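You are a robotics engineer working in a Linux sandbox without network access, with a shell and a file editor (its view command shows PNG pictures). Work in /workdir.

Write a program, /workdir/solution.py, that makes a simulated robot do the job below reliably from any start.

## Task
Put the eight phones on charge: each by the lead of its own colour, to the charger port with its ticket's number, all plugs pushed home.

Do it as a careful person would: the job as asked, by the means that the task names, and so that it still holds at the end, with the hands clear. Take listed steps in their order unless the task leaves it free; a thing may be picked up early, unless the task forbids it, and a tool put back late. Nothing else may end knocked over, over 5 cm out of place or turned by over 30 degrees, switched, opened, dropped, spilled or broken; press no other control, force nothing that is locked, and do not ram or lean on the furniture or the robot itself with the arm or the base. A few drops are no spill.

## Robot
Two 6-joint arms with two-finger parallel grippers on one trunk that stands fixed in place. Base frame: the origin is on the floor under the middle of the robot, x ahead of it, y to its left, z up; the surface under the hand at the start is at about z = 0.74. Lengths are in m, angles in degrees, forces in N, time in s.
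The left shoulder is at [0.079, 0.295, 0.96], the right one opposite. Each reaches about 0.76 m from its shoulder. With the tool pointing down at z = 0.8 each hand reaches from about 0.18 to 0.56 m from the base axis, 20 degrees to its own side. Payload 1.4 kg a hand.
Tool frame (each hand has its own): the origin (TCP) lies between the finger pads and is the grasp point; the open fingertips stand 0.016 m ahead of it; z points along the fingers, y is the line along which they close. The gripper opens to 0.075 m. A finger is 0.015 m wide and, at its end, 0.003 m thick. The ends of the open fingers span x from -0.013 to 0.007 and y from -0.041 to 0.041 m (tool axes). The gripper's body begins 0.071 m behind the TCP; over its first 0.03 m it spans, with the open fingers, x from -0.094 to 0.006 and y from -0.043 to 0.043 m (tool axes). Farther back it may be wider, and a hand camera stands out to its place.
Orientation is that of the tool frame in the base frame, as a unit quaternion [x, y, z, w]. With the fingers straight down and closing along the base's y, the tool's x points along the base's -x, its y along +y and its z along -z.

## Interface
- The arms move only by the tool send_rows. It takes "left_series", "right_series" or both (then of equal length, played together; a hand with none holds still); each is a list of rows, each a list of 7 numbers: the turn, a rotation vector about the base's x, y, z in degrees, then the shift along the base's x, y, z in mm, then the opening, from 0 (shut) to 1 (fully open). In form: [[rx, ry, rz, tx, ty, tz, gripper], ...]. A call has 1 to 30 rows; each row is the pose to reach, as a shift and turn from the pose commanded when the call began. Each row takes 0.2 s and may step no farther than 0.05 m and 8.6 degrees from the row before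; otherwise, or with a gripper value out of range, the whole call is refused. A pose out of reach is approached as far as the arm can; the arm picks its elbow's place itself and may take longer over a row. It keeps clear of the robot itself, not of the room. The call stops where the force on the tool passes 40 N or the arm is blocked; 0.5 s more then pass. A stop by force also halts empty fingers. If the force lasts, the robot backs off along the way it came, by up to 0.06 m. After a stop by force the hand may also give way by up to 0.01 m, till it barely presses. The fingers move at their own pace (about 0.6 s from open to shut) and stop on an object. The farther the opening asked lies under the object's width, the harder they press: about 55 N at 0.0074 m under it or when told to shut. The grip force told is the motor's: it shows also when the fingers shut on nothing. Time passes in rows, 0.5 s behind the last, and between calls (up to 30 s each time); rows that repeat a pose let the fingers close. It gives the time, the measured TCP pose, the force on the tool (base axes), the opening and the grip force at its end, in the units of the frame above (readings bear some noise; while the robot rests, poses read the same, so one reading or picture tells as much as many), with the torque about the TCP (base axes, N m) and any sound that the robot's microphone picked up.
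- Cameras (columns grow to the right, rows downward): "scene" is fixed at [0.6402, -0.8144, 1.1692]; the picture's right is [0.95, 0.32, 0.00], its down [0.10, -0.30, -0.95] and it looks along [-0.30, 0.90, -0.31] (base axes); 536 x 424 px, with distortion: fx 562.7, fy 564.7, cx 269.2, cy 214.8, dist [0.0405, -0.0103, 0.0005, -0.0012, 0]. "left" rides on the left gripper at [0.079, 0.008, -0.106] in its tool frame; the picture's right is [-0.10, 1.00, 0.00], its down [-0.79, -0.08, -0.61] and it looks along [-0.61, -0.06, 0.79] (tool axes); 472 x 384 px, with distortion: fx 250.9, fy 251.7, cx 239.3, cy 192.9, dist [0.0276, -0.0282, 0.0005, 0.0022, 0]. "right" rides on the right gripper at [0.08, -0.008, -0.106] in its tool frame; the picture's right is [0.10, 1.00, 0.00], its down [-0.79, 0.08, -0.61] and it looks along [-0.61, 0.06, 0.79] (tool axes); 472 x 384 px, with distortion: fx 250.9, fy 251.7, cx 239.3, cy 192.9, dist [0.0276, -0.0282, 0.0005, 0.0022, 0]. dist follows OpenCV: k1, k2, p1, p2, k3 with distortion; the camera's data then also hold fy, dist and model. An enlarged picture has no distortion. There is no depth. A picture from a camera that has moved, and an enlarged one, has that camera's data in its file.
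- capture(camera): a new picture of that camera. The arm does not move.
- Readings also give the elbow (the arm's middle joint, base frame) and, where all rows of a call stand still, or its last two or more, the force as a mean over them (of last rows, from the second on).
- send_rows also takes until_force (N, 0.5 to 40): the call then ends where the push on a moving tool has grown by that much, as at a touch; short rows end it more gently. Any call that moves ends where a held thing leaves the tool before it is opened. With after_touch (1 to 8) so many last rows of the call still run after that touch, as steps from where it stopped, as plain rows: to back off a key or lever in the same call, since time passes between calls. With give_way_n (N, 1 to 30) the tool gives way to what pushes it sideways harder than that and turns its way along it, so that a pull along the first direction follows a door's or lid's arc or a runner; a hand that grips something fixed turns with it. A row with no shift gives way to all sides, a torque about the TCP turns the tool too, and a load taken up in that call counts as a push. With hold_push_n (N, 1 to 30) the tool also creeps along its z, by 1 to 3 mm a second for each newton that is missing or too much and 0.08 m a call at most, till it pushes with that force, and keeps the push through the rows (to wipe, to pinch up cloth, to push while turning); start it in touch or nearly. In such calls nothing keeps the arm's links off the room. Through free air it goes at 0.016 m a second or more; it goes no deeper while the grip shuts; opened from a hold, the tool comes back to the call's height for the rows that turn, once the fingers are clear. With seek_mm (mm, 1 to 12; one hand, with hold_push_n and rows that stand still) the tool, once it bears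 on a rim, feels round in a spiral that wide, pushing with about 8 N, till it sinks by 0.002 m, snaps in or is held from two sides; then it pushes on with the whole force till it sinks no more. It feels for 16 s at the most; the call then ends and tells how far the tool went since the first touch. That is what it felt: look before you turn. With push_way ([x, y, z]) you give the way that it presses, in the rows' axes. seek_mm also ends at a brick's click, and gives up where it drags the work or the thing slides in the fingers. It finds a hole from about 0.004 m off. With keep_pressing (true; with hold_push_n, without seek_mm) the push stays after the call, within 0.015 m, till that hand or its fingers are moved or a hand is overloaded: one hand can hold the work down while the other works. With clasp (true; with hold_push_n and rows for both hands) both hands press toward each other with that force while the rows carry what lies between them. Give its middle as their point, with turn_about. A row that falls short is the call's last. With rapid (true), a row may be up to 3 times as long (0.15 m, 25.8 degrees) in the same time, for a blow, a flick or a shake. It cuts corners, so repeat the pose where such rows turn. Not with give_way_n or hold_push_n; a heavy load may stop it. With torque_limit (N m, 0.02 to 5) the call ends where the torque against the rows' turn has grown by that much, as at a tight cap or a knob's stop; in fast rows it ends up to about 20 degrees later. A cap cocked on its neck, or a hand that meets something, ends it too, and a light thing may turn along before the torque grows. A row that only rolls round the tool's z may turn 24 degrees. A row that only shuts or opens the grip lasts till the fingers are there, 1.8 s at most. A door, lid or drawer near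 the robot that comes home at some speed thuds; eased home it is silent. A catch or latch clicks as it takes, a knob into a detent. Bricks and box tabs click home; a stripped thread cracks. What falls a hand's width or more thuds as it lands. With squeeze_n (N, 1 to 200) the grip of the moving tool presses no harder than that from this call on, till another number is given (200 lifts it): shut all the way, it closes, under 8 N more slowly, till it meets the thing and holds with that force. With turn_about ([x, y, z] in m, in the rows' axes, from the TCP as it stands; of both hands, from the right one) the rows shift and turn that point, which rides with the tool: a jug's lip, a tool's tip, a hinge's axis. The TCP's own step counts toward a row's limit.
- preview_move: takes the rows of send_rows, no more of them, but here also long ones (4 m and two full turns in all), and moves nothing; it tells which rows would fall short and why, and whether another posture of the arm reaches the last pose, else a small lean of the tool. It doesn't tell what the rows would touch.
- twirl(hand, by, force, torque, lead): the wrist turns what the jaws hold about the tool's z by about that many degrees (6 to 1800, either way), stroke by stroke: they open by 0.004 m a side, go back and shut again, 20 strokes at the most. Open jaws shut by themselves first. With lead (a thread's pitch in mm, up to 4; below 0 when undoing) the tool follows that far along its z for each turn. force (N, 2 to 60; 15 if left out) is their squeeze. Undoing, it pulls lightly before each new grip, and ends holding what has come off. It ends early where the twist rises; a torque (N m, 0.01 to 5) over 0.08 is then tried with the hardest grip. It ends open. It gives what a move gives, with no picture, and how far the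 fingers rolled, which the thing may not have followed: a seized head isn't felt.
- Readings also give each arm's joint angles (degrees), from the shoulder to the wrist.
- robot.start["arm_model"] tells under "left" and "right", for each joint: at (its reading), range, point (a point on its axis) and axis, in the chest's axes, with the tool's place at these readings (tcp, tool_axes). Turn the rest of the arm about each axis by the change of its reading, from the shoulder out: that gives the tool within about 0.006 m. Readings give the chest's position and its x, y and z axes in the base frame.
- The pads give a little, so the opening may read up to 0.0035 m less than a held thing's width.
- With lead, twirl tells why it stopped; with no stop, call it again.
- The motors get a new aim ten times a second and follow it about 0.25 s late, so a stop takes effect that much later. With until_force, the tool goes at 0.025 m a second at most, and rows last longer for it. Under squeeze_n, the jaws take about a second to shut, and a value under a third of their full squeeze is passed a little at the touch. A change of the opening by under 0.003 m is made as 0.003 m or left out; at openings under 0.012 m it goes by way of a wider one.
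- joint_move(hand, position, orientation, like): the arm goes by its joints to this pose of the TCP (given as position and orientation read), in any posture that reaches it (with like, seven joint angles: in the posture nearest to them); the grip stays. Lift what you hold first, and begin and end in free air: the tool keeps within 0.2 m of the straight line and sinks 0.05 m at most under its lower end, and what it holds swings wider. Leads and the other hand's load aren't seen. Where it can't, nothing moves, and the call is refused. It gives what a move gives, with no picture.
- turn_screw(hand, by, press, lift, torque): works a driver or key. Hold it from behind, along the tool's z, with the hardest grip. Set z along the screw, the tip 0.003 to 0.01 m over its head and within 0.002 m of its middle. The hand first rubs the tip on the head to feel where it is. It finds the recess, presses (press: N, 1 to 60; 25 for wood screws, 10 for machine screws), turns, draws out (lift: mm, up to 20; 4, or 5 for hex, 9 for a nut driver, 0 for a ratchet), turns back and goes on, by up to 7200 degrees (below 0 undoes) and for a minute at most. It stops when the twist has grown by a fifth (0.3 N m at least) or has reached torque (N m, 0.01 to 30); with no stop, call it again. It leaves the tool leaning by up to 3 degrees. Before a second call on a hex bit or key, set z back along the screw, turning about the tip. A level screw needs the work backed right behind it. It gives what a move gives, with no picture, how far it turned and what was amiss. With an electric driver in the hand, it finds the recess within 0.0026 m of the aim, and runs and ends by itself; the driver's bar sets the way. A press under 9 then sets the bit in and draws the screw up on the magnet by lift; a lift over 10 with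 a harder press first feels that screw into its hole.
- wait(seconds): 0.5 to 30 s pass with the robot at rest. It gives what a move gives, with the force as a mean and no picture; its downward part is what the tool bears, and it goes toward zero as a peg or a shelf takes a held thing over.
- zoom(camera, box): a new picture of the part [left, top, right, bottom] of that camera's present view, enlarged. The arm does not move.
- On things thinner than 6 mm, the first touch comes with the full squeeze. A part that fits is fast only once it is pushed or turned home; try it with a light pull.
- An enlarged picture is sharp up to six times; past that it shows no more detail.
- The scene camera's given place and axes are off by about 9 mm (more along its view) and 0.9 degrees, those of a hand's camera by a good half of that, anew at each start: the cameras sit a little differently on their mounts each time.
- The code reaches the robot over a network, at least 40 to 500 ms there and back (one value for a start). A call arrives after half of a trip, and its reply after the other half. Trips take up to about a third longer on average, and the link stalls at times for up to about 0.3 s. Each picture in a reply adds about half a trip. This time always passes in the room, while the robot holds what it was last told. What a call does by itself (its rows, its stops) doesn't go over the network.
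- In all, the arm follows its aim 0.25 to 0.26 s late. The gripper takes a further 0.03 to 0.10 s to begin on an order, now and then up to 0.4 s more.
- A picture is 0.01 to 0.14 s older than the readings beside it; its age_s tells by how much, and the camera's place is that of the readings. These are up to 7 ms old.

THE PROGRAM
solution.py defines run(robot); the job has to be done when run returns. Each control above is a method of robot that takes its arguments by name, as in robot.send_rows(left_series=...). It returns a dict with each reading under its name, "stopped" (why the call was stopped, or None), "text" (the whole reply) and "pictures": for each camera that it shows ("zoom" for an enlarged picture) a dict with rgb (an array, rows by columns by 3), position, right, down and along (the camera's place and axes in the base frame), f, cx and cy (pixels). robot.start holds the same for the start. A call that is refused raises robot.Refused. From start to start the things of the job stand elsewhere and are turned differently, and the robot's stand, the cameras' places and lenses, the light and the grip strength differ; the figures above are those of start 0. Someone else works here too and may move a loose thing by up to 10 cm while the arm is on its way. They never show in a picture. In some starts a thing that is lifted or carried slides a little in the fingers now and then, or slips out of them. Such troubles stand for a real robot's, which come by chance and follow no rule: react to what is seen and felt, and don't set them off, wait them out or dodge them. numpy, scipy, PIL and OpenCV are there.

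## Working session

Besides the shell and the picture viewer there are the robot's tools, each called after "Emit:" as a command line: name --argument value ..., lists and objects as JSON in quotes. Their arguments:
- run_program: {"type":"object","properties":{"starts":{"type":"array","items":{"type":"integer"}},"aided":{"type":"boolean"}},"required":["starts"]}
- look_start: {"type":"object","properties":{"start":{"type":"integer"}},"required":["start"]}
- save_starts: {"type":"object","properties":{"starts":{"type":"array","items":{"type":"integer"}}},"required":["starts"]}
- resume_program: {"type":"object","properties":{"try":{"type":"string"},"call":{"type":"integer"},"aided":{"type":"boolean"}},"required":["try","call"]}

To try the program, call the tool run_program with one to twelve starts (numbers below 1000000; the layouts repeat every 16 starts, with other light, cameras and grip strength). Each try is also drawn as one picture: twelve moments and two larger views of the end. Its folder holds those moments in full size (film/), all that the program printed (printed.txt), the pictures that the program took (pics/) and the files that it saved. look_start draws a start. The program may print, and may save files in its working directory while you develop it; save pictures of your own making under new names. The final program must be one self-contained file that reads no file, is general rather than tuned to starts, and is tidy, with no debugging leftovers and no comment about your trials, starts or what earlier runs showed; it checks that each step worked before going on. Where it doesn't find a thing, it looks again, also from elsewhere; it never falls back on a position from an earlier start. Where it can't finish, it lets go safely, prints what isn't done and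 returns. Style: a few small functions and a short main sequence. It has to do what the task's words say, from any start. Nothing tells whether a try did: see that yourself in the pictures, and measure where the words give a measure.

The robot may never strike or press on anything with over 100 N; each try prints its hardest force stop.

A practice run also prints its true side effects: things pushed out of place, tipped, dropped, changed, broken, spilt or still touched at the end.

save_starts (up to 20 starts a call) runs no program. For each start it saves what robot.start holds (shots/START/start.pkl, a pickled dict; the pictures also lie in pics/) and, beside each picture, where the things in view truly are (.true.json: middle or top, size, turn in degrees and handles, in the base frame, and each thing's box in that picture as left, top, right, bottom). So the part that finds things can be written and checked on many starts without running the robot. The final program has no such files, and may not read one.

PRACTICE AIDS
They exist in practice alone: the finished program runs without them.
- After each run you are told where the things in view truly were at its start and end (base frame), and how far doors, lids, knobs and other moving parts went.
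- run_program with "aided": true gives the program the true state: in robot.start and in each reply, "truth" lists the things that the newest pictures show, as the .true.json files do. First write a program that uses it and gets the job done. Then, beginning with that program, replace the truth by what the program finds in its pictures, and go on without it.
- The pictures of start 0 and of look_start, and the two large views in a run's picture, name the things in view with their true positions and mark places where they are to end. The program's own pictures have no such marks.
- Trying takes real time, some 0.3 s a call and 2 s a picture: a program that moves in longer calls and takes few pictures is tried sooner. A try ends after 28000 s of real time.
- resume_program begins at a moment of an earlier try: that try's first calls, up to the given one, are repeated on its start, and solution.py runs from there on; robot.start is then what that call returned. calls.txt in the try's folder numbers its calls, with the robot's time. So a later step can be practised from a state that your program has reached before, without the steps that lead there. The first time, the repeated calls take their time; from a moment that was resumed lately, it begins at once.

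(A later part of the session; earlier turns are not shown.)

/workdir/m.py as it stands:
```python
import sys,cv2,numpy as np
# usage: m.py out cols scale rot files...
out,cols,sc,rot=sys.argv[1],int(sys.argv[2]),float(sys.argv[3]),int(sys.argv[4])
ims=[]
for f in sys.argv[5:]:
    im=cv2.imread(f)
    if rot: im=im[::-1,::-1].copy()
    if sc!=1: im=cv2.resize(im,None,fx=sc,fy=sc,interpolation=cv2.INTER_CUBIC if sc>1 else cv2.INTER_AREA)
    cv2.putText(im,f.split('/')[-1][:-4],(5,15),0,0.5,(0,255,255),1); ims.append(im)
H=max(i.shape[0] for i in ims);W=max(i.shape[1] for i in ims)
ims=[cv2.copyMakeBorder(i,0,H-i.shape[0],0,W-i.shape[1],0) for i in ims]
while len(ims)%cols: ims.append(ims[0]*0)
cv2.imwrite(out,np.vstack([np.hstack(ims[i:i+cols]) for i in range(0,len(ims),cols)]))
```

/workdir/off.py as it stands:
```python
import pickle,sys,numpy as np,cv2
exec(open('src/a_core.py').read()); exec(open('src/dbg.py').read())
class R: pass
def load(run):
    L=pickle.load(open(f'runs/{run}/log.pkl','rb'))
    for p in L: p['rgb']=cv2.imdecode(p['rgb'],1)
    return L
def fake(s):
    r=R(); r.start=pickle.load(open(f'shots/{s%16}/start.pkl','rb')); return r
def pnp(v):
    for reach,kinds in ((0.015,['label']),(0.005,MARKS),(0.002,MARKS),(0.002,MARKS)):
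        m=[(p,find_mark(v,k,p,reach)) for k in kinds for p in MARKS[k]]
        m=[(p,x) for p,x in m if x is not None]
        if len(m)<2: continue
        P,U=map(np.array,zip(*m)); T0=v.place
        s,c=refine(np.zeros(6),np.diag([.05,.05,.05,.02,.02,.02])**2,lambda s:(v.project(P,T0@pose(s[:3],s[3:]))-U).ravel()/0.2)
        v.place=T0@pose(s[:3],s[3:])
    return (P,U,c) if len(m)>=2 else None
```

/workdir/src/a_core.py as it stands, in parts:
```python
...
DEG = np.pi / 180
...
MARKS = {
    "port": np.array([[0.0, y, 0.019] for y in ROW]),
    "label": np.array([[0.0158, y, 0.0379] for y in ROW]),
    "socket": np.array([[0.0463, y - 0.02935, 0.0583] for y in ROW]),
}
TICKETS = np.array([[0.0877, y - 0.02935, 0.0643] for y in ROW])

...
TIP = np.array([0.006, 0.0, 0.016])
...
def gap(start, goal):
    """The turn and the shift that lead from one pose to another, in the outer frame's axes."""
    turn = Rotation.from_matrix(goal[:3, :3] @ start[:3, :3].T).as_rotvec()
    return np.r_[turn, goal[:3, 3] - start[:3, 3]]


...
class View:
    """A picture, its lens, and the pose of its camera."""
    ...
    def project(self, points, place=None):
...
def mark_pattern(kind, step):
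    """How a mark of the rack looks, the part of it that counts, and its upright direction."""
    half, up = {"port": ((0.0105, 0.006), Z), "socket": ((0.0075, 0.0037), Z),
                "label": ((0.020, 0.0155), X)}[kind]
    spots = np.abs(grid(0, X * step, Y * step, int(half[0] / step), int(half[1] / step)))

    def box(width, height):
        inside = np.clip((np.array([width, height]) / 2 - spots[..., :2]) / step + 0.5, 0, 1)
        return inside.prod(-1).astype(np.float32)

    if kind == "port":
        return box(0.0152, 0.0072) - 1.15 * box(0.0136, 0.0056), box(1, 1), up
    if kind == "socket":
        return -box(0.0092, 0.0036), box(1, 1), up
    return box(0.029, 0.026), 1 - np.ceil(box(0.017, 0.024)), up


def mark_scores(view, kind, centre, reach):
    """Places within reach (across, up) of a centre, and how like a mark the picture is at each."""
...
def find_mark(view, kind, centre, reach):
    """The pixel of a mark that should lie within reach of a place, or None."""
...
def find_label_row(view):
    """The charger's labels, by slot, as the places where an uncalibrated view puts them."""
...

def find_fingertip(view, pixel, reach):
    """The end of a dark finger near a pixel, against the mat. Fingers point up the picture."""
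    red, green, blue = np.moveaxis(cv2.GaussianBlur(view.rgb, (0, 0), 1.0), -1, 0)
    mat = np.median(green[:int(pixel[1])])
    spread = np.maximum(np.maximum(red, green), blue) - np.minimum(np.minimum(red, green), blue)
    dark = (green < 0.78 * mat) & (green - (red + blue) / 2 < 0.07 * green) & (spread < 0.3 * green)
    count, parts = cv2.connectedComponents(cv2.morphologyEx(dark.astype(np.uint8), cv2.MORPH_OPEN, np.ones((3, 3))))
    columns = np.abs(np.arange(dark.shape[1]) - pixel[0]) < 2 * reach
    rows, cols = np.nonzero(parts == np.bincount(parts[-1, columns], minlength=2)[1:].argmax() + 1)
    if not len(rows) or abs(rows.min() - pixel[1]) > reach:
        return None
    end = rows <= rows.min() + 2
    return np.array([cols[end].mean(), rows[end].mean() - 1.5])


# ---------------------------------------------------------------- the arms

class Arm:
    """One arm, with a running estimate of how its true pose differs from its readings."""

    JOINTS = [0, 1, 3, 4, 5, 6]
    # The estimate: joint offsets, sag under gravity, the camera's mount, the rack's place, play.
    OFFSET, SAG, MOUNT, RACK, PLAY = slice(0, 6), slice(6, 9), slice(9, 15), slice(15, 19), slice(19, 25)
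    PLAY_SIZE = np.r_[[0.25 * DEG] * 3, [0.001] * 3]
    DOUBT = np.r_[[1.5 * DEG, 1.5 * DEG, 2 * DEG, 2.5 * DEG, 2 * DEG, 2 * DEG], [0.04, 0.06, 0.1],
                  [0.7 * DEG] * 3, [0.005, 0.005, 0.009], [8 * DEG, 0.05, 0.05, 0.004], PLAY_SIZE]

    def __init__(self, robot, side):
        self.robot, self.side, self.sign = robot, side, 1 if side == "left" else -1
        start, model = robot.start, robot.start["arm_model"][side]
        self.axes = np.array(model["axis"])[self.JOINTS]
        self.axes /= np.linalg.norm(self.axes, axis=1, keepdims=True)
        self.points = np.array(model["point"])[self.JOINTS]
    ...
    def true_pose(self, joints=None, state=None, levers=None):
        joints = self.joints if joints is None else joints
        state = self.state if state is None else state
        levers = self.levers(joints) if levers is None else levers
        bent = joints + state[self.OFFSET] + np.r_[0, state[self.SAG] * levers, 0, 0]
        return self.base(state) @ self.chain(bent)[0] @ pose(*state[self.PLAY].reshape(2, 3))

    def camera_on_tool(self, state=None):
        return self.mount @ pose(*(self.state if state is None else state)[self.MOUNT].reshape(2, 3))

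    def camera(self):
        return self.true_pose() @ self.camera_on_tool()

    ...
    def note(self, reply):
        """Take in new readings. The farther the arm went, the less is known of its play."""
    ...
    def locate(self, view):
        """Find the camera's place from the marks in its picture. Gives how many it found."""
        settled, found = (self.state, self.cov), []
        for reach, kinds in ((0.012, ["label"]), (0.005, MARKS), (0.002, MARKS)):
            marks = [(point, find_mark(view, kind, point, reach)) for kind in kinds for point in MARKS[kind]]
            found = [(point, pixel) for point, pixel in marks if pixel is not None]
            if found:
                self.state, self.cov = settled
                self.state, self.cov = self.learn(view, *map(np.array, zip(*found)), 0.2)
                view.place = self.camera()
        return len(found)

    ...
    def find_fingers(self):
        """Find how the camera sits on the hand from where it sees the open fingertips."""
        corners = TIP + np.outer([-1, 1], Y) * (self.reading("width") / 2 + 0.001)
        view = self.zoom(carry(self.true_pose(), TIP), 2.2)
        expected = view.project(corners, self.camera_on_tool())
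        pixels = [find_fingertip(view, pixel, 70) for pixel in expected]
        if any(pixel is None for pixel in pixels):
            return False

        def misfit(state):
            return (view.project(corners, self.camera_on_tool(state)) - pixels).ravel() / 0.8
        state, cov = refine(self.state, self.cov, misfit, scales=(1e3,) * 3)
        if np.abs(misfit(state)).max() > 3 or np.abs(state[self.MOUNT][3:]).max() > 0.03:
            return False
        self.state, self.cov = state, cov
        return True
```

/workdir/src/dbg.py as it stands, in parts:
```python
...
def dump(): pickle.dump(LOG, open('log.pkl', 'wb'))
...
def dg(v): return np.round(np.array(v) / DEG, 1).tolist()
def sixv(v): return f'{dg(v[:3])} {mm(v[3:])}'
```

```bash
cd /workdir; python3 - <<'E'
s=open('src/a_core.py').read()
s=s.replace("* 0.086","* 0.082").replace("[0.0, y, 0.019]","[0.0, y, 0.018]").replace("[0.0158, y, 0.0379]","[0.015, y, 0.036]").replace("[0.0463, y - 0.02935, 0.0583]","[0.0441, y - 0.028, 0.0555]").replace("[0.0877, y - 0.02935, 0.0643]","[0.0836, y - 0.028, 0.0612]")
s=s.replace("box(0.0152, 0.0072) - 1.15 * box(0.0136, 0.0056)","box(0.0145, 0.0069) - 1.15 * box(0.013, 0.0053)").replace("box(0.0092, 0.0036)","box(0.0088, 0.0034)").replace("box(0.029, 0.026), 1 - np.ceil(box(0.017, 0.024))","box(0.0277, 0.0248), 1 - np.ceil(box(0.016, 0.023))")
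s=s.replace('(0.0105, 0.006)','(0.010, 0.0057)').replace('(0.0075, 0.0037)','(0.0072, 0.0035)').replace('(0.020, 0.0155)','(0.019, 0.0148)')
open('src/a_core.py','w').write(s)
import pickle
L=pickle.load(open('runs/005_start0/log.pkl','rb'))
print(type(L),len(L))
for i,p in enumerate(L):
    if p.get('tag')=='plug': print(i,{k:(v if k not in('rgb','truth') else None) for k,v in p.items()})
E
ls runs/005_start0/pics | tr '\n' ' '
```

```text
<class 'list'> 37
28 {'position': array([0.3597, 0.1711, 0.9078]), 'right': array([0.0992, 0.9951, 0.0032]), 'down': array([ 0.7825, -0.08  ,  0.6176]), 'along': array([ 0.6147, -0.0588, -0.7865]), 'f': 250.9, 'cx': 239.3, 'cy': 192.9, 'fy': 251.7, 'dist': array([ 0.0276, -0.0282,  0.0005,  0.0022,  0.    ]), 'model': 'radial', 'age_s': 0.025, 'rgb': None, 'side': 'left', 'tag': 'plug', 'box': None, 'truth': None, 'read': {'stopped': None, 'text': "time_s: 37.6\nleft_position: [0.4396, 0.1643, 0.8015]\nleft_orientation: [0.002, 1.0, 0.002, 0.003]\nleft_force: [-0.1, 0.6, 0.7]\nleft_mean force: [-0.75, 0.35, 0.09]\nleft_torque: [0.01, 0.0, -0.02]\nleft_width: 0.0751\nleft_grip_force: 0.1\nleft_joint angles: [17.9, 46.5, 0.0, 80.5, 52.6, 90.3, 17.7]\nleft_elbow: [0.2612, 0.2349, 1.142]\nright_position: [0.2899, -0.4187, 0.9674]\nright_orientation: [0.001, 1.0, -0.005, 0.001]\nright_force: [0.1, -0.2, 0.7]\nright_mean force: [0.19, -0.17, 0.07]\nright_torque: [0.03, -0.01, -0.02]\nright_width: 0.0751\nright_grip_force: 0.1\nright_joint angles: [-23.2, 5.5, 0.0, 101.7, 72.5, 90.5, -23.0]\nright_elbow: [0.102, -0.3179, 1.223]\nleft joints allow a turn about the tool's z of: [140.0, -100.0]\nchest position: [-0.0002, 0.0001, 0.9598]\nchest axes: [[1.0, 0.0, 0.0], [0.0, 1.0, 0.0], [0.0, 0.0, 1.0]]", 'time_s': 37.6, 'left_position': [0.4396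, 0.1643, 0.8015], 'left_orientation': [0.002, 1.0, 0.002, 0.003], 'left_force': [-0.1, 0.6, 0.7], 'left_mean force': [-0.75, 0.35, 0.09], 'left_torque': [0.01, 0.0, -0.02], 'left_width': 0.0751, 'left_grip_force': 0.1, 'left_joint angles': [17.9, 46.5, 0.0, 80.5, 52.6, 90.3, 17.7], 'left_elbow': [0.2612, 0.2349, 1.142], 'right_position': [0.2899, -0.4187, 0.9674], 'right_orientation': [0.001, 1.0, -0.005, 0.001], 'right_force': [0.1, -0.2, 0.7], 'right_mean force': [0.19, -0.17, 0.07], 'right_torque': [0.03, -0.01, -0.02], 'right_width': 0.0751, 'right_grip_force': 0.1, 'right_joint angles': [-23.2, 5.5, 0.0, 101.7, 72.5, 90.5, -23.0], 'right_elbow': [0.102, -0.3179, 1.223], "left joints allow a turn about the tool's z of": [140.0, -100.0], 'chest position': [-0.0002, 0.0001, 0.9598], 'chest axes': [[1.0, 0.0, 0.0], [0.0, 1.0, 0.0], [0.0, 0.0, 1.0]]}, 'keys': ['stopped', 'text', 'taken', 'pictures']}
29 {'position': array([0.3597, 0.1711, 0.9078]), 'right': array([0.0992, 0.9951, 0.0032]), 'down': array([ 0.7825, -0.08  ,  0.6176]), 'along': array([ 0.6147, -0.0588, -0.7865]), 'f': 988.2, 'cx': 233.6, 'cy': 326.1, 'age_s': 0.015, 'rgb': None, 'side': 'left', 'tag': 'plug', 'box': [180, 110, 300, 207], 'truth': None, 'read': {'stopped': None, 'text': "time_s: 37.6\nleft_position: [0.4396, 0.1643, 0.8015]\nleft_orientation: [0.002, 1.0, 0.002, 0.003]\nleft_force: [-0.1, 0.6, 0.7]\nleft_mean force: [-0.75, 0.35, 0.09]\nleft_torque: [0.01, 0.0, -0.02]\nleft_width: 0.0751\nleft_grip_force: 0.1\nleft_joint angles: [17.9, 46.5, 0.0, 80.5, 52.6, 90.3, 17.7]\nleft_elbow: [0.2612, 0.2349, 1.142]\nright_position: [0.2899, -0.4187, 0.9674]\nright_orientation: [0.001, 1.0, -0.005, 0.001]\nright_force: [0.1, -0.2, 0.7]\nright_mean force: [0.19, -0.17, 0.07]\nright_torque: [0.03, -0.01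, -0.02]\nright_width: 0.0751\nright_grip_force: 0.1\nright_joint angles: [-23.2, 5.5, 0.0, 101.7, 72.5, 90.5, -23.0]\nright_elbow: [0.102, -0.3179, 1.223]\nleft joints allow a turn about the tool's z of: [140.0, -100.0]\nchest position: [-0.0002, 0.0001, 0.9598]\nchest axes: [[1.0, 0.0, 0.0], [0.0, 1.0, 0.0], [0.0, 0.0, 1.0]]", 'time_s': 37.6, 'left_position': [0.4396, 0.1643, 0.8015], 'left_orientation': [0.002, 1.0, 0.002, 0.003], 'left_force': [-0.1, 0.6, 0.7], 'left_mean force': [-0.75, 0.35, 0.09], 'left_torque': [0.01, 0.0, -0.02], 'left_width': 0.0751, 'left_grip_force': 0.1, 'left_joint angles': [17.9, 46.5, 0.0, 80.5, 52.6, 90.3, 17.7], 'left_elbow': [0.2612, 0.2349, 1.142], 'right_position': [0.2899, -0.4187, 0.9674], 'right_orientation': [0.001, 1.0, -0.005, 0.001], 'right_force': [0.1, -0.2, 0.7], 'right_mean force': [0.19, -0.17, 0.07], 'right_torque': [0.03, -0.01, -0.02], 'right_width': 0.0751, 'right_grip_force': 0.1, 'right_joint angles': [-23.2, 5.5, 0.0, 101.7, 72.5, 90.5, -23.0], 'right_elbow': [0.102, -0.3179, 1.223], "left joints allow a turn about the tool's z of": [140.0, -100.0], 'chest position': [-0.0002, 0.0001, 0.9598], 'chest axes': [[1.0, 0.0, 0.0], [0.0, 1.0, 0.0], [0.0, 0.0, 1.0]]}, 'keys': ['stopped', 'text', '3.94 times; it has an f, cx and cy of its own', 'pictures']}
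30 {'position': array([0.3286, 0.1704, 0.8494]), 'right': array([0.0867, 0.9955, 0.0389]), 'down': array([ 0.4541, -0.0743,  0.8878]), 'along': array([ 0.8868, -0.0594, -0.4585]), 'f': 250.9, 'cx': 239.3, 'cy': 192.9, 'fy': 251.7, 'dist': array([ 0.0276, -0.0282,  0.0005,  0.0022,  0.    ]), 'model': 'radial', 'age_s': 0.031, 'rgb': None, 'side': 'left', 'tag': 'plug', 'box': None, 'truth': None, 'read': {'stopped': None, 'text': "time_s: 40.8\nleft_position: [0.4456, 0.1633, 0.7862]\nleft_orientation: [0.0, 0.976, -0.001, 0.217]\nleft_force: [1.1, -0.1, 0.4]\nleft_mean force: [0.33, 0.36, 0.81]\nleft_torque: [0.03, 0.04, -0.01]\nleft_width: 0.0751\nleft_grip_force: 0.0\nleft_joint angles: [21.0, 31.4, 0.0, 112.4, 12.6, 98.6, 19.2]\nleft_elbow: [0.207, 0.244, 1.1849]\nright_position: [0.2899, -0.4187, 0.9674]\nright_orientation: [0.001, 1.0, -0.005, 0.001]\nright_force: [-0.5, -0.2, -0.4]\nright_mean force: [-0.5, 0.02, -0.1]\nright_torque: [0.01, -0.02, 0.03]\nright_width: 0.0751\nright_grip_force: 0.0\nright_joint angles: [-23.2, 5.5, 0.0, 101.7, 72.5, 90.5, -23.0]\nright_elbow: [0.102, -0.3179, 1.223]\nleft joints allow a turn about the tool's z of: [140.0, -100.0]\nchest position: [-0.0002, 0.0001, 0.9598]\nchest axes: [[1.0, 0.0, 0.0], [0.0, 1.0, 0.0], [0.0, 0.0, 1.0]]", 'time_s': 40.8, 'left_position': [0.4456, 0.1633, 0.7862], 'left_orientation': [0.0, 0.976, -0.001, 0.217], 'left_force': [1.1, -0.1, 0.4], 'left_mean force': [0.33, 0.36, 0.81], 'left_torque': [0.03, 0.04, -0.01], 'left_width': 0.0751, 'left_grip_force': 0.0, 'left_joint angles': [21.0, 31.4, 0.0, 112.4, 12.6, 98.6, 19.2], 'left_elbow': [0.207, 0.244, 1.1849], 'right_position': [0.2899, -0.4187, 0.9674], 'right_orientation': [0.001, 1.0, -0.005, 0.001], 'right_force': [-0.5, -0.2, -0.4], 'right_mean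 force': [-0.5, 0.02, -0.1], 'right_torque': [0.01, -0.02, 0.03], 'right_width': 0.0751, 'right_grip_force': 0.0, 'right_joint angles': [-23.2, 5.5, 0.0, 101.7, 72.5, 90.5, -23.0], 'right_elbow': [0.102, -0.3179, 1.223], "left joints allow a turn about the tool's z of": [140.0, -100.0], 'chest position': [-0.0002, 0.0001, 0.9598], 'chest axes': [[1.0, 0.0, 0.0], [0.0, 1.0, 0.0], [0.0, 0.0, 1.0]]}, 'keys': ['stopped', 'text', 'taken', 'pictures']}
31 {'position': array([0.3286, 0.1704, 0.8494]), 'right': array([0.0868, 0.9955, 0.0389]), 'down': array([ 0.4541, -0.0743,  0.8878]), 'along': array([ 0.8867, -0.0594, -0.4585]), 'f': 988.2, 'cx': 233.6, 'cy': 326.1, 'age_s': 0.021, 'rgb': None, 'side': 'left', 'tag': 'plug', 'box': [180, 110, 300, 207], 'truth': None, 'read': {'stopped': None, 'text': "time_s: 40.8\nleft_position: [0.4456, 0.1633, 0.7862]\nleft_orientation: [0.0, 0.976, -0.001, 0.217]\nleft_force: [1.1, -0.1, 0.4]\nleft_mean force: [0.33, 0.36, 0.81]\nleft_torque: [0.03, 0.04, -0.01]\nleft_width: 0.0751\nleft_grip_force: 0.0\nleft_joint angles: [21.0, 31.4, 0.0, 112.4, 12.6, 98.6, 19.2]\nleft_elbow: [0.207, 0.244, 1.1849]\nright_position: [0.2899, -0.4187, 0.9674]\nright_orientation: [0.001, 1.0, -0.005, 0.001]\nright_force: [-0.5, -0.2, -0.4]\nright_mean force: [-0.5, 0.02, -0.1]\nright_torque: [0.01, -0.02, 0.03]\nright_width: 0.0751\nright_grip_force: 0.0\nright_joint angles: [-23.2, 5.5, 0.0, 101.7, 72.5, 90.5, -23.0]\nright_elbow: [0.102, -0.3179, 1.223]\nleft joints allow a turn about the tool's z of: [140.0, -100.0]\nchest position: [-0.0002, 0.0001, 0.9598]\nchest axes: [[1.0, 0.0, 0.0], [0.0, 1.0, 0.0], [0.0, 0.0, 1.0]]", 'time_s': 40.8, 'left_position': [0.4456, 0.1633, 0.7862], 'left_orientation': [0.0, 0.976, -0.001, 0.217], 'left_force': [1.1, -0.1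, 0.4], 'left_mean force': [0.33, 0.36, 0.81], 'left_torque': [0.03, 0.04, -0.01], 'left_width': 0.0751, 'left_grip_force': 0.0, 'left_joint angles': [21.0, 31.4, 0.0, 112.4, 12.6, 98.6, 19.2], 'left_elbow': [0.207, 0.244, 1.1849], 'right_position': [0.2899, -0.4187, 0.9674], 'right_orientation': [0.001, 1.0, -0.005, 0.001], 'right_force': [-0.5, -0.2, -0.4], 'right_mean force': [-0.5, 0.02, -0.1], 'right_torque': [0.01, -0.02, 0.03], 'right_width': 0.0751, 'right_grip_force': 0.0, 'right_joint angles': [-23.2, 5.5, 0.0, 101.7, 72.5, 90.5, -23.0], 'right_elbow': [0.102, -0.3179, 1.223], "left joints allow a turn about the tool's z of": [140.0, -100.0], 'chest position': [-0.0002, 0.0001, 0.9598], 'chest axes': [[1.0, 0.0, 0.0], [0.0, 1.0, 0.0], [0.0, 0.0, 1.0]]}, 'keys': ['stopped', 'text', '3.94 times; it has an f, cx and cy of its own', 'pictures']}
32 {'position': array([0.3563, 0.1095, 0.8373]), 'right': array([-0.643 ,  0.7646,  0.0454]), 'down': array([0.321 , 0.2153, 0.9223]), 'along': array([ 0.6954,  0.6076, -0.3838]), 'f': 250.9, 'cx': 239.3, 'cy': 192.9, 'fy': 251.7, 'dist': array([ 0.0276, -0.0282,  0.0005,  0.0022,  0.    ]), 'model': 'radial', 'age_s': 0.04, 'rgb': None, 'side': 'left', 'tag': 'plug', 'box': None, 'truth': None, 'read': {'stopped': None, 'text': "time_s: 44.5\nleft_position: [0.4481, 0.1908, 0.7839]\nleft_orientation: [-0.369, 0.893, 0.097, 0.238]\nleft_force: [-1.0, 0.5, 0.8]\nleft_mean force: [-0.67, 0.46, 0.89]\nleft_torque: [-0.04, -0.03, -0.01]\nleft_width: 0.0751\nleft_grip_force: 0.0\nleft_joint angles: [21.5, 34.1, 0.0, 107.9, 24.8, 117.0, 63.2]\nleft_elbow: [0.2159, 0.238, 1.1781]\nright_position: [0.2899, -0.4187, 0.9674]\nright_orientation: [0.001, 1.0, -0.005, 0.001]\nright_force: [0.0, 0.4, -0.6]\nright_mean force: [0.0, 0.06,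 0.21]\nright_torque: [0.0, 0.01, 0.06]\nright_width: 0.0751\nright_grip_force: 0.1\nright_joint angles: [-23.2, 5.5, 0.0, 101.7, 72.5, 90.5, -23.0]\nright_elbow: [0.102, -0.3179, 1.223]\nleft joints allow a turn about the tool's z of: [190.0, -50.0]\nchest position: [-0.0002, 0.0001, 0.9598]\nchest axes: [[1.0, 0.0, 0.0], [0.0, 1.0, 0.0], [0.0, 0.0, 1.0]]", 'time_s': 44.5, 'left_position': [0.4481, 0.1908, 0.7839], 'left_orientation': [-0.369, 0.893, 0.097, 0.238], 'left_force': [-1.0, 0.5, 0.8], 'left_mean force': [-0.67, 0.46, 0.89], 'left_torque': [-0.04, -0.03, -0.01], 'left_width': 0.0751, 'left_grip_force': 0.0, 'left_joint angles': [21.5, 34.1, 0.0, 107.9, 24.8, 117.0, 63.2], 'left_elbow': [0.2159, 0.238, 1.1781], 'right_position': [0.2899, -0.4187, 0.9674], 'right_orientation': [0.001, 1.0, -0.005, 0.001], 'right_force': [0.0, 0.4, -0.6], 'right_mean force': [0.0, 0.06, 0.21], 'right_torque': [0.0, 0.01, 0.06], 'right_width': 0.0751, 'right_grip_force': 0.1, 'right_joint angles': [-23.2, 5.5, 0.0, 101.7, 72.5, 90.5, -23.0], 'right_elbow': [0.102, -0.3179, 1.223], "left joints allow a turn about the tool's z of": [190.0, -50.0], 'chest position': [-0.0002, 0.0001, 0.9598], 'chest axes': [[1.0, 0.0, 0.0], [0.0, 1.0, 0.0], [0.0, 0.0, 1.0]]}, 'keys': ['stopped', 'text', 'taken', 'pictures']}
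33 {'position': array([0.3563, 0.1095, 0.8373]), 'right': array([-0.643 ,  0.7646,  0.0454]), 'down': array([0.321 , 0.2153, 0.9223]), 'along': array([ 0.6954,  0.6076, -0.3838]), 'f': 988.2, 'cx': 233.6, 'cy': 326.1, 'age_s': 0.03, 'rgb': None, 'side': 'left', 'tag': 'plug', 'box': [180, 110, 300, 207], 'truth': None, 'read': {'stopped': None, 'text': "time_s: 44.5\nleft_position: [0.4481, 0.1908, 0.7839]\nleft_orientation: [-0.369, 0.893, 0.097, 0.238]\nleft_force: [-1.0, 0.5, 0.8]\nleft_mean force: [-0.67, 0.46, 0.89]\nleft_torque: [-0.04, -0.03, -0.01]\nleft_width: 0.0751\nleft_grip_force: 0.0\nleft_joint angles: [21.5, 34.1, 0.0, 107.9, 24.8, 117.0, 63.2]\nleft_elbow: [0.2159, 0.238, 1.1781]\nright_position: [0.2899, -0.4187, 0.9674]\nright_orientation: [0.001, 1.0, -0.005, 0.001]\nright_force: [0.0, 0.4, -0.6]\nright_mean force: [0.0, 0.06, 0.21]\nright_torque: [0.0, 0.01, 0.06]\nright_width: 0.0751\nright_grip_force: 0.1\nright_joint angles: [-23.2, 5.5, 0.0, 101.7, 72.5, 90.5, -23.0]\nright_elbow: [0.102, -0.3179, 1.223]\nleft joints allow a turn about the tool's z of: [190.0, -50.0]\nchest position: [-0.0002, 0.0001, 0.9598]\nchest axes: [[1.0, 0.0, 0.0], [0.0, 1.0, 0.0], [0.0, 0.0, 1.0]]", 'time_s': 44.5, 'left_position': [0.4481, 0.1908, 0.7839], 'left_orientation': [-0.369, 0.893, 0.097, 0.238], 'left_force': [-1.0, 0.5, 0.8], 'left_mean force': [-0.67, 0.46, 0.89], 'left_torque': [-0.04, -0.03, -0.01], 'left_width': 0.0751, 'left_grip_force': 0.0, 'left_joint angles': [21.5, 34.1, 0.0, 107.9, 24.8, 117.0, 63.2], 'left_elbow': [0.2159, 0.238, 1.1781], 'right_position': [0.2899, -0.4187, 0.9674], 'right_orientation': [0.001, 1.0, -0.005, 0.001], 'right_force': [0.0, 0.4, -0.6], 'right_mean force': [0.0, 0.06, 0.21], 'right_torque': [0.0, 0.01, 0.06], 'right_width':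 0.0751, 'right_grip_force': 0.1, 'right_joint angles': [-23.2, 5.5, 0.0, 101.7, 72.5, 90.5, -23.0], 'right_elbow': [0.102, -0.3179, 1.223], "left joints allow a turn about the tool's z of": [190.0, -50.0], 'chest position': [-0.0002, 0.0001, 0.9598], 'chest axes': [[1.0, 0.0, 0.0], [0.0, 1.0, 0.0], [0.0, 0.0, 1.0]]}, 'keys': ['stopped', 'text', '3.94 times; it has an f, cx and cy of its own', 'pictures']}
34 {'position': array([0.3775, 0.2474, 0.8333]), 'right': array([0.8158, 0.576 , 0.0521]), 'down': array([ 0.1799, -0.3384,  0.9236]), 'along': array([ 0.5496, -0.7441, -0.3797]), 'f': 250.9, 'cx': 239.3, 'cy': 192.9, 'fy': 251.7, 'dist': array([ 0.0276, -0.0282,  0.0005,  0.0022,  0.    ]), 'model': 'radial', 'age_s': 0.035, 'rgb': None, 'side': 'left', 'tag': 'plug', 'box': None, 'truth': None, 'read': {'stopped': None, 'text': "time_s: 49.6\nleft_position: [0.45, 0.15, 0.7804]\nleft_orientation: [0.409, 0.875, -0.108, 0.236]\nleft_force: [0.8, 0.0, 0.2]\nleft_mean force: [0.39, 0.12, 1.24]\nleft_torque: [0.02, 0.03, -0.01]\nleft_width: 0.0751\nleft_grip_force: 0.1\nleft_joint angles: [17.8, 32.1, 0.0, 114.3, 7.4, 74.7, -28.7]\nleft_elbow: [0.2129, 0.251, 1.1839]\nright_position: [0.2899, -0.4187, 0.9674]\nright_orientation: [0.001, 1.0, -0.005, 0.001]\nright_force: [-0.1, -0.1, -0.3]\nright_mean force: [0.12, 0.25, -0.07]\nright_torque: [-0.02, -0.02, -0.02]\nright_width: 0.0751\nright_grip_force: 0.0\nright_joint angles: [-23.2, 5.5, 0.0, 101.7, 72.5, 90.5, -23.0]\nright_elbow: [0.102, -0.3179, 1.223]\nleft joints allow a turn about the tool's z of: [90.0, -150.0]\nchest position: [-0.0002, 0.0001, 0.9598]\nchest axes: [[1.0, 0.0, 0.0], [0.0, 1.0, 0.0], [0.0, 0.0, 1.0]]", 'time_s': 49.6, 'left_position': [0.45, 0.15, 0.7804], 'left_orientation': [0.409, 0.875, -0.108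, 0.236], 'left_force': [0.8, 0.0, 0.2], 'left_mean force': [0.39, 0.12, 1.24], 'left_torque': [0.02, 0.03, -0.01], 'left_width': 0.0751, 'left_grip_force': 0.1, 'left_joint angles': [17.8, 32.1, 0.0, 114.3, 7.4, 74.7, -28.7], 'left_elbow': [0.2129, 0.251, 1.1839], 'right_position': [0.2899, -0.4187, 0.9674], 'right_orientation': [0.001, 1.0, -0.005, 0.001], 'right_force': [-0.1, -0.1, -0.3], 'right_mean force': [0.12, 0.25, -0.07], 'right_torque': [-0.02, -0.02, -0.02], 'right_width': 0.0751, 'right_grip_force': 0.0, 'right_joint angles': [-23.2, 5.5, 0.0, 101.7, 72.5, 90.5, -23.0], 'right_elbow': [0.102, -0.3179, 1.223], "left joints allow a turn about the tool's z of": [90.0, -150.0], 'chest position': [-0.0002, 0.0001, 0.9598], 'chest axes': [[1.0, 0.0, 0.0], [0.0, 1.0, 0.0], [0.0, 0.0, 1.0]]}, 'keys': ['stopped', 'text', 'taken', 'pictures']}
35 {'position': array([0.3775, 0.2474, 0.8333]), 'right': array([0.8158, 0.576 , 0.0521]), 'down': array([ 0.1799, -0.3384,  0.9236]), 'along': array([ 0.5496, -0.7441, -0.3797]), 'f': 988.2, 'cx': 233.6, 'cy': 326.1, 'age_s': 0.025, 'rgb': None, 'side': 'left', 'tag': 'plug', 'box': [180, 110, 300, 207], 'truth': None, 'read': {'stopped': None, 'text': "time_s: 49.6\nleft_position: [0.45, 0.15, 0.7804]\nleft_orientation: [0.409, 0.875, -0.108, 0.236]\nleft_force: [0.8, 0.0, 0.2]\nleft_mean force: [0.39, 0.12, 1.24]\nleft_torque: [0.02, 0.03, -0.01]\nleft_width: 0.0751\nleft_grip_force: 0.1\nleft_joint angles: [17.8, 32.1, 0.0, 114.3, 7.4, 74.7, -28.7]\nleft_elbow: [0.2129, 0.251, 1.1839]\nright_position: [0.2899, -0.4187, 0.9674]\nright_orientation: [0.001, 1.0, -0.005, 0.001]\nright_force: [-0.1, -0.1, -0.3]\nright_mean force: [0.12, 0.25, -0.07]\nright_torque: [-0.02, -0.02, -0.02]\nright_width: 0.0751\nright_grip_force: 0.0\nright_joint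 angles: [-23.2, 5.5, 0.0, 101.7, 72.5, 90.5, -23.0]\nright_elbow: [0.102, -0.3179, 1.223]\nleft joints allow a turn about the tool's z of: [90.0, -150.0]\nchest position: [-0.0002, 0.0001, 0.9598]\nchest axes: [[1.0, 0.0, 0.0], [0.0, 1.0, 0.0], [0.0, 0.0, 1.0]]", 'time_s': 49.6, 'left_position': [0.45, 0.15, 0.7804], 'left_orientation': [0.409, 0.875, -0.108, 0.236], 'left_force': [0.8, 0.0, 0.2], 'left_mean force': [0.39, 0.12, 1.24], 'left_torque': [0.02, 0.03, -0.01], 'left_width': 0.0751, 'left_grip_force': 0.1, 'left_joint angles': [17.8, 32.1, 0.0, 114.3, 7.4, 74.7, -28.7], 'left_elbow': [0.2129, 0.251, 1.1839], 'right_position': [0.2899, -0.4187, 0.9674], 'right_orientation': [0.001, 1.0, -0.005, 0.001], 'right_force': [-0.1, -0.1, -0.3], 'right_mean force': [0.12, 0.25, -0.07], 'right_torque': [-0.02, -0.02, -0.02], 'right_width': 0.0751, 'right_grip_force': 0.0, 'right_joint angles': [-23.2, 5.5, 0.0, 101.7, 72.5, 90.5, -23.0], 'right_elbow': [0.102, -0.3179, 1.223], "left joints allow a turn about the tool's z of": [90.0, -150.0], 'chest position': [-0.0002, 0.0001, 0.9598], 'chest axes': [[1.0, 0.0, 0.0], [0.0, 1.0, 0.0], [0.0, 0.0, 1.0]]}, 'keys': ['stopped', 'text', '3.94 times; it has an f, cx and cy of its own', 'pictures']}
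000_left.json 000_left.png 000_right.json 000_right.png 000_scene.json 000_scene.png 003_left.json 003_left.png 005_left.json 005_left.png 008_left.json 008_left.png 010_left.json 010_left.png 012_left.json 012_left.png 014_left.json 014_left.png 016_left.json 016_left.png 019_left.json 019_left.png 021_left.json 021_left.png 023_left.json 023_left.png 025_left.json 025_left.png 027_left.json 027_left.png 030_left.json 030_left.png 032_left.json 032_left.png 034_left.json 034_left.png 036_left.json 036_left.png 038_left.json 038_left.png 041_left.json 041_left.png 043_left.json 043_left.png 045_left.json 045_left.png 047_left.json 047_left.png 049_left.json 049_left.png 052_left.json 052_left.png 054_left.json 054_left.png 056_left.json 056_left.png 058_left.json 058_left.png 060_left.json 060_left.png 063_left.json 063_left.png 066_left.json 066_left.png 067_zoom.json 067_zoom.png 071_left.json 071_left.png 072_zoom.json 072_zoom.png 075_left.json 075_left.png 076_zoom.json 076_zoom.png 080_left.json 080_left.png 081_zoom.json 081_zoom.png 083_zoom.json 083_zoom.png 
```

```bash
cd /workdir; python3 m.py v/a.png 2 1.5 1 runs/005_start0/pics/0{67,72,76,81}_zoom.png
```

```text
(no output)
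```

View /workdir/v/a.png

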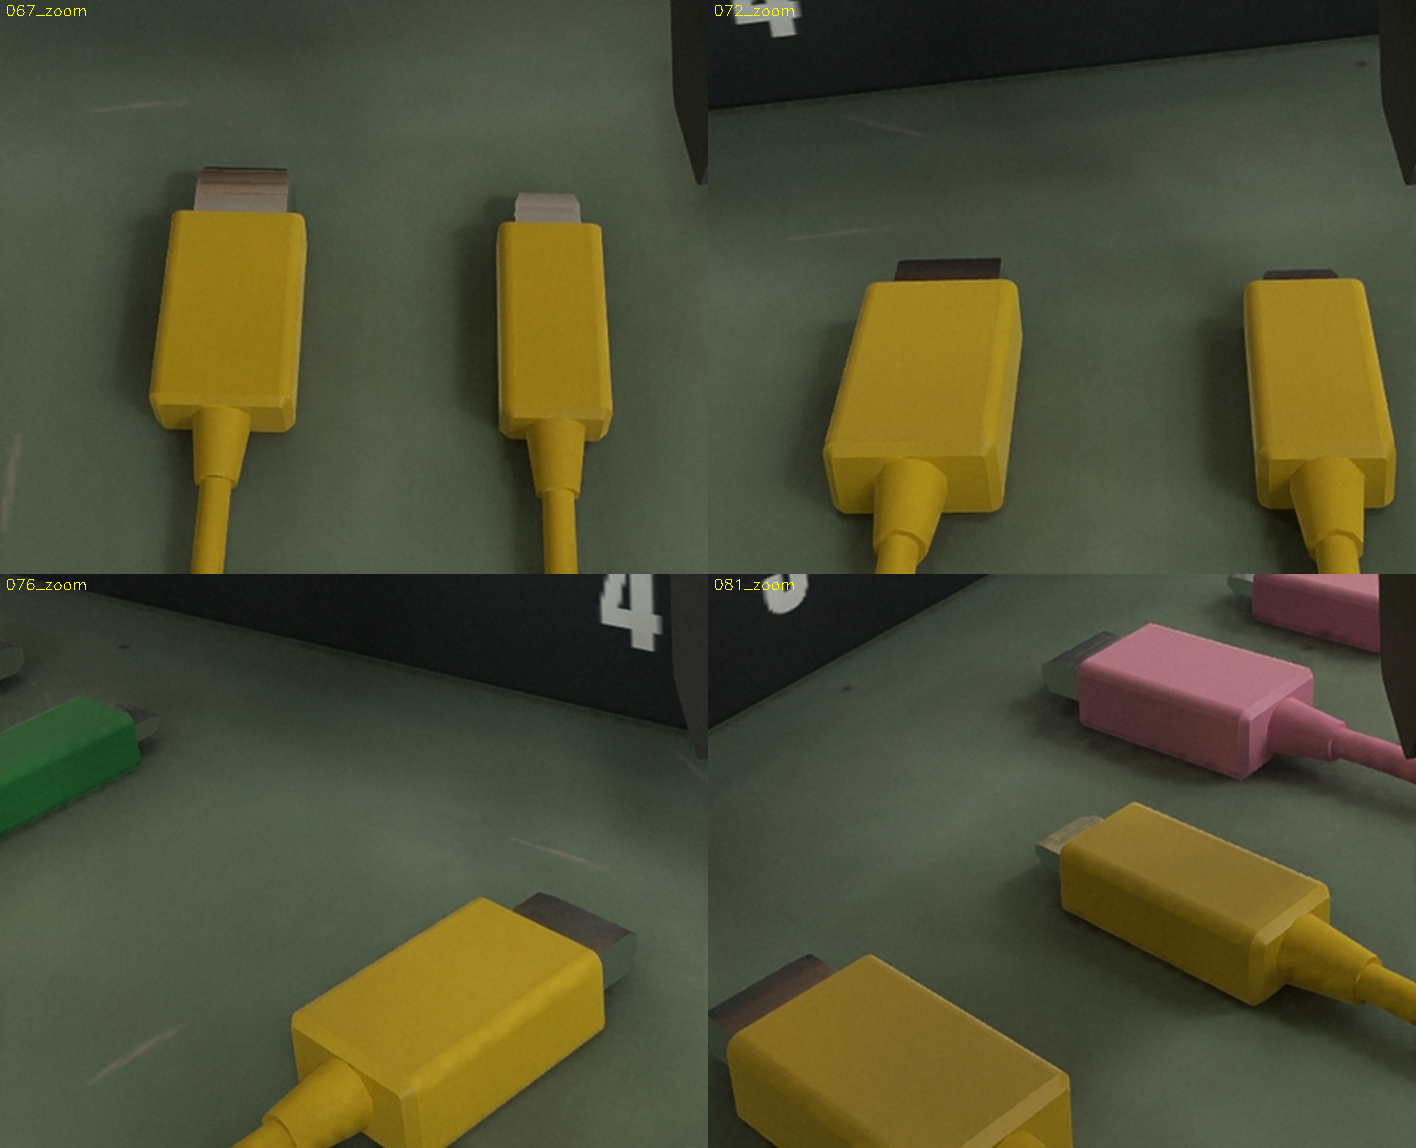

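```bash
cd /workdir; cat > t.py <<'E'
from off import *
L=pickle.load(open('runs/005_start0/log.pkl','rb'))
a=Arm(fake(0),'left')
a.DOUBT=Arm.DOUBT.copy(); a.DOUBT[0]=1e-6; a.DOUBT[1:3]=0.7*DEG; a.DOUBT[6:9]=[.02,.03,.06]; a.cov=np.diag(a.DOUBT**2)
out=[];first=True
for i,p in enumerate(L):
    if p['side']!='left': continue
    a.note(p['read'])
    if p['box']: out.append((i,a.camera(),a.cov.copy())); continue
    v=View(p,a.camera())
    if first:
        # seed the rack from labels
        best=None
        for x in np.arange(.45,.56,.015):
          for y in np.arange(.05,.2,.015):
            a.state[a.RACK]=[0,x,y,.74]; v.place=a.camera()
            n=sum(find_mark(v,'label',q,.012) is not None for q in MARKS['label'])
            if best is None or n>best[0]: best=(n,x,y)
        print(best); a.state[a.RACK]=[0,best[1],best[2],.74]; v.place=a.camera(); first=False
    T=a.true_pose(); n=a.locate(v); print(i,p['tag'],n,sixv(gap(T,a.true_pose())))
print(dg(a.state[:6]),a.state[6:9].round(3),sixv(a.state[a.MOUNT]),a.state[a.RACK].round(4))
pickle.dump([({k:L[i][k] for k in('rgb','f','cx','cy')},T,{k:L[i-1][k] for k in('rgb','f','fy','dist','cx','cy')}) for i,T,c in out],open('plugviews.pkl','wb'))
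E
python3 t.py
```

```text
(1, np.float64(0.5250000000000001), np.float64(0.065))
0 step 1 [0.0, 0.1, 0.4] [-4.5, 1.8, -0.1]
1 step 2 [1.3, 1.9, -3.8] [-3.0, 8.1, -4.9]
2 step 9 [0.3, 1.0, 2.3] [7.3, -0.8, -0.6]
3 step 9 [0.0, 0.0, 0.1] [0.1, 0.8, -0.3]
4 step 9 [0.0, 0.0, -0.1] [-0.4, -0.6, -0.2]
5 step 9 [-0.0, -0.0, 0.0] [0.4, -0.1, 0.2]
6 step 9 [0.0, 0.0, 0.1] [0.3, 0.7, -0.0]
7 step 9 [0.0, 0.0, 0.0] [-0.0, 0.1, -0.0]
8 step 9 [0.0, 0.0, 0.0] [-0.3, 0.2, 0.1]
9 step 8 [-0.0, -0.0, -0.1] [0.3, -0.7, 0.1]
10 step 8 [0.0, -0.0, 0.1] [0.3, 0.7, -0.2]
11 step 8 [0.0, -0.0, 0.0] [-0.2, 0.1, -0.1]
12 step 8 [-0.0, 0.0, -0.1] [-0.3, -1.0, -0.3]
13 step 8 [-0.0, -0.0, 0.1] [0.1, 0.1, 0.1]
14 step 8 [0.0, -0.0, 0.0] [-0.1, -0.0, -0.0]
15 step 8 [0.0, 0.0, 0.0] [-0.1, 0.0, -0.0]
16 step 8 [0.1, 0.1, 0.1] [-3.9, 1.7, 0.6]
17 step 8 [-0.0, -0.0, 0.0] [0.2, 0.3, 0.1]
18 step 8 [-0.1, -0.0, 0.1] [0.1, 0.2, 0.1]
19 step 8 [-0.0, -0.0, 0.0] [0.2, 0.2, 0.2]
20 step 8 [-0.0, 0.1, -0.0] [-0.6, 0.1, -0.0]
21 step 8 [-0.0, -0.0, 0.0] [0.2, 0.3, 0.3]
22 step 9 [-0.0, -0.1, -0.1] [0.3, -0.5, 0.1]
23 step 10 [0.0, 0.0, -0.2] [0.8, -1.4, -0.4]
24 step 8 [-0.0, 0.0, 0.0] [-1.5, 0.6, 0.1]
25 step 8 [0.0, 0.1, 0.1] [-3.6, 2.0, 0.5]
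26 step 8 [-0.0, 0.0, 0.1] [0.2, 0.4, 0.1]
27 step 8 [-0.0, 0.0, 0.0] [-0.0, 0.0, 0.1]
28 plug 0 [0.0, 0.0, 0.0] [0.0, 0.0, 0.0]
30 plug 7 [0.1, 0.1, 0.4] [2.3, -1.4, 0.3]
32 plug 0 [0.0, 0.0, 0.0] [0.0, 0.0, 0.0]
34 plug 8 [-0.5, -0.6, -0.1] [16.8, -2.7, -1.9]Traceback (most recent call last):
  File "/workdir/t.py", line 7, in <module>
    if p['side']!='left': continue
       ~^^^^^^^^
KeyError: 'side'
```

```bash
cd /workdir; python3 - <<'E'
s=open('src/a_core.py').read()
a=s.index('def find_fingertip'); b=s.index('# ---------------------------------------------------------------- the arms')
s=s[:a]+'''def find_fingertip(view, pixel, reach):
    """The end of a dark finger near a pixel, against the mat. Fingers point up the picture."""
    corner = np.maximum(pixel - reach, 0).astype(int)
    window = cv2.GaussianBlur(view.rgb, (0, 0), 1.0)[corner[1]:int(pixel[1]) + reach, corner[0]:int(pixel[0]) + reach]
    mat = np.median(view.rgb[:int(pixel[1])], axis=(0, 1))
    relative = window / mat
    grey = relative[..., 1] < 0.955 * relative[..., ::2].mean(2)
    dark = grey & (relative[..., 1] < 0.8) & (np.ptp(window, axis=2) < 0.3 * window.max(2))
    parts = cv2.connectedComponents(cv2.morphologyEx(dark.astype(np.uint8), cv2.MORPH_OPEN, np.ones((3, 3))))[1]
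    rows, columns = np.nonzero(parts == np.bincount(parts[-1], minlength=2)[1:].argmax() + 1)
    if not len(rows) or rows.min() == 0:
        return None
    end = rows <= rows.min() + 2
    return corner + [columns[end].mean(), rows[end].mean() - 1.5]


'''+s[b:]
s=s.replace("np.r_[[1.5 * DEG, 1.5 * DEG, 2 * DEG, 2.5 * DEG, 2 * DEG, 2 * DEG], [0.04, 0.06, 0.1],","np.r_[[0.01 * DEG, 0.7 * DEG, 0.7 * DEG, 2.5 * DEG, 2 * DEG, 2.5 * DEG], [0.02, 0.03, 0.06],")
s=s.replace("((0.012, [\"label\"]), (0.005, MARKS), (0.002, MARKS))","((0.02, [\"label\"]), (0.005, MARKS), (0.002, MARKS))")
s=s.replace("find_fingertip(view, pixel, 70)","find_fingertip(view, pixel, 60)").replace("TIP), 2.2)","TIP), 2.0)")
open('src/a_core.py','w').write(s)
E
cat > t.py <<'E'
from off import *
ims=[]
for s in (13,9,5,14):
  for p in load(f'006_start{s}'):
    if p['tag']!='fingers': continue
    a=Arm(fake(s),p['side']); v=View(p,p['place'])
    corners = TIP + np.outer([-1, 1], Y) * (0.0375 + 0.001)
    ex=v.project(corners,a.camera_on_tool()); im=p['rgb'][...,::-1].copy()
    for e in ex:
        q=find_fingertip(v,e,60); print(s,p['side'],e.round(),q)
        cv2.circle(im,tuple(e.astype(int)),2,(255,0,0),-1)
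        if q is not None: cv2.circle(im,tuple(q.round().astype(int)),1,(0,0,255),-1)
    ims.append(im[100:300])
cv2.imwrite('v/a.png',np.vstack([np.hstack(ims[:3]),np.hstack(ims[3:6])]))
E
python3 t.py; python3 - <<'E'
import pickle,numpy as np,cv2,sys
sys.path.insert(0,'/workdir')
from off import *
for s in (9,5):
  L=load(f'006_start{s}')
  print([(p['n'],dg(p['joints'])) for p in L if p['side']=='right'])
E
```

```text
13 left [ 92. 203.] [ 58.23076923 213.73076923]
13 left [389. 177.] [406.0625 185.6875]
13 right [ 87. 181.] [ 89.59090909 196.68181818]
13 right [384. 207.] [395.26315789 222.76315789]
9 left [ 93. 214.] [ 95.60869565 199.7173913 ]
9 left [390. 188.] [397.         175.69354839]
5 left [ 93. 212.] [ 68.73913043 203.84782609]
5 left [390. 187.] [373.60869565 175.7173913 ]
14 left [ 93. 214.] [ 81.76666667 195.63333333]
14 left [389. 188.] [409.90909091 165.81818182]
14 right [ 89. 185.] [ 61.7        188.73333333]
14 right [385. 210.] [393.8 198.6]
[(23, [62.0, 36.0, 66.6, 58.9, 119.8, 56.5]), (25, [61.6, 15.8, 96.2, 49.8, 120.3, 56.8]), (27, [70.7, 30.5, 74.8, 61.7, 122.7, 67.0]), (29, [61.0, -3.7, 117.9, 47.3, 120.5, 56.0])]
[(21, [62.8, 36.0, 66.7, 59.6, 120.6, 57.7]), (23, [61.1, 15.9, 96.5, 48.7, 120.4, 56.1]), (25, [71.3, 30.2, 75.2, 61.9, 122.7, 67.4]), (27, [60.4, -3.0, 117.0, 47.2, 120.0, 55.2])]
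```

View /workdir/v/a.png

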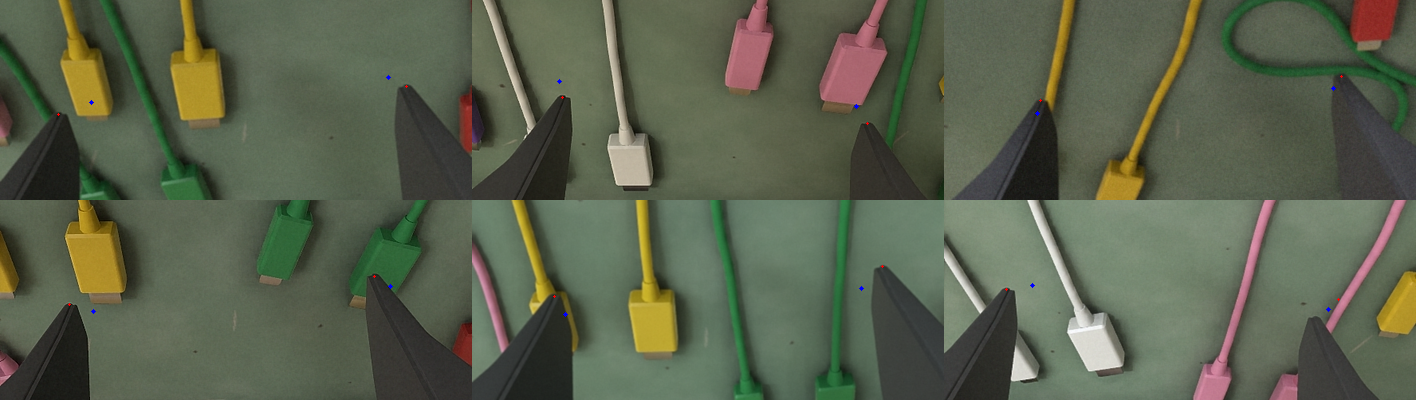

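```bash
cd /workdir; cat > t.py <<'E'
from off import *
ims=[]
for s in (9,5):
  for p in load(f'006_start{s}'):
    if p['tag']!='rack' or p['side']!='right': continue
    v=View(p,p['place']); r=find_label_row(v); im=p['rgb'][...,::-1].copy()
    ahead = v.place[:3, 3] * [1, 1, 0] + [0.32, 0, MARKS["label"][0, 2]]
    spots, scores = mark_scores(v, "label", ahead, (0.55, 0.16))
    k=(scores > 0.55) & (scores == cv2.dilate(scores, np.ones((11, 11))))
    for q,sc in zip(v.project(spots[k]),scores[k]): cv2.putText(im,'%d'%(sc*100),tuple((q+[6,-4]).astype(int)),0,.35,(0,255,255))
    print(s,r and len(r)); ims.append(im[100:300])
cv2.imwrite('v/a.png',np.vstack([np.hstack(ims[:3]),np.hstack(ims[4:7])])[::-1,::-1][::-1,::-1])
E
python3 t.py
```

```text
9 None
9 None
9 None
9 None
5 None
5 None
5 None
5 None
```

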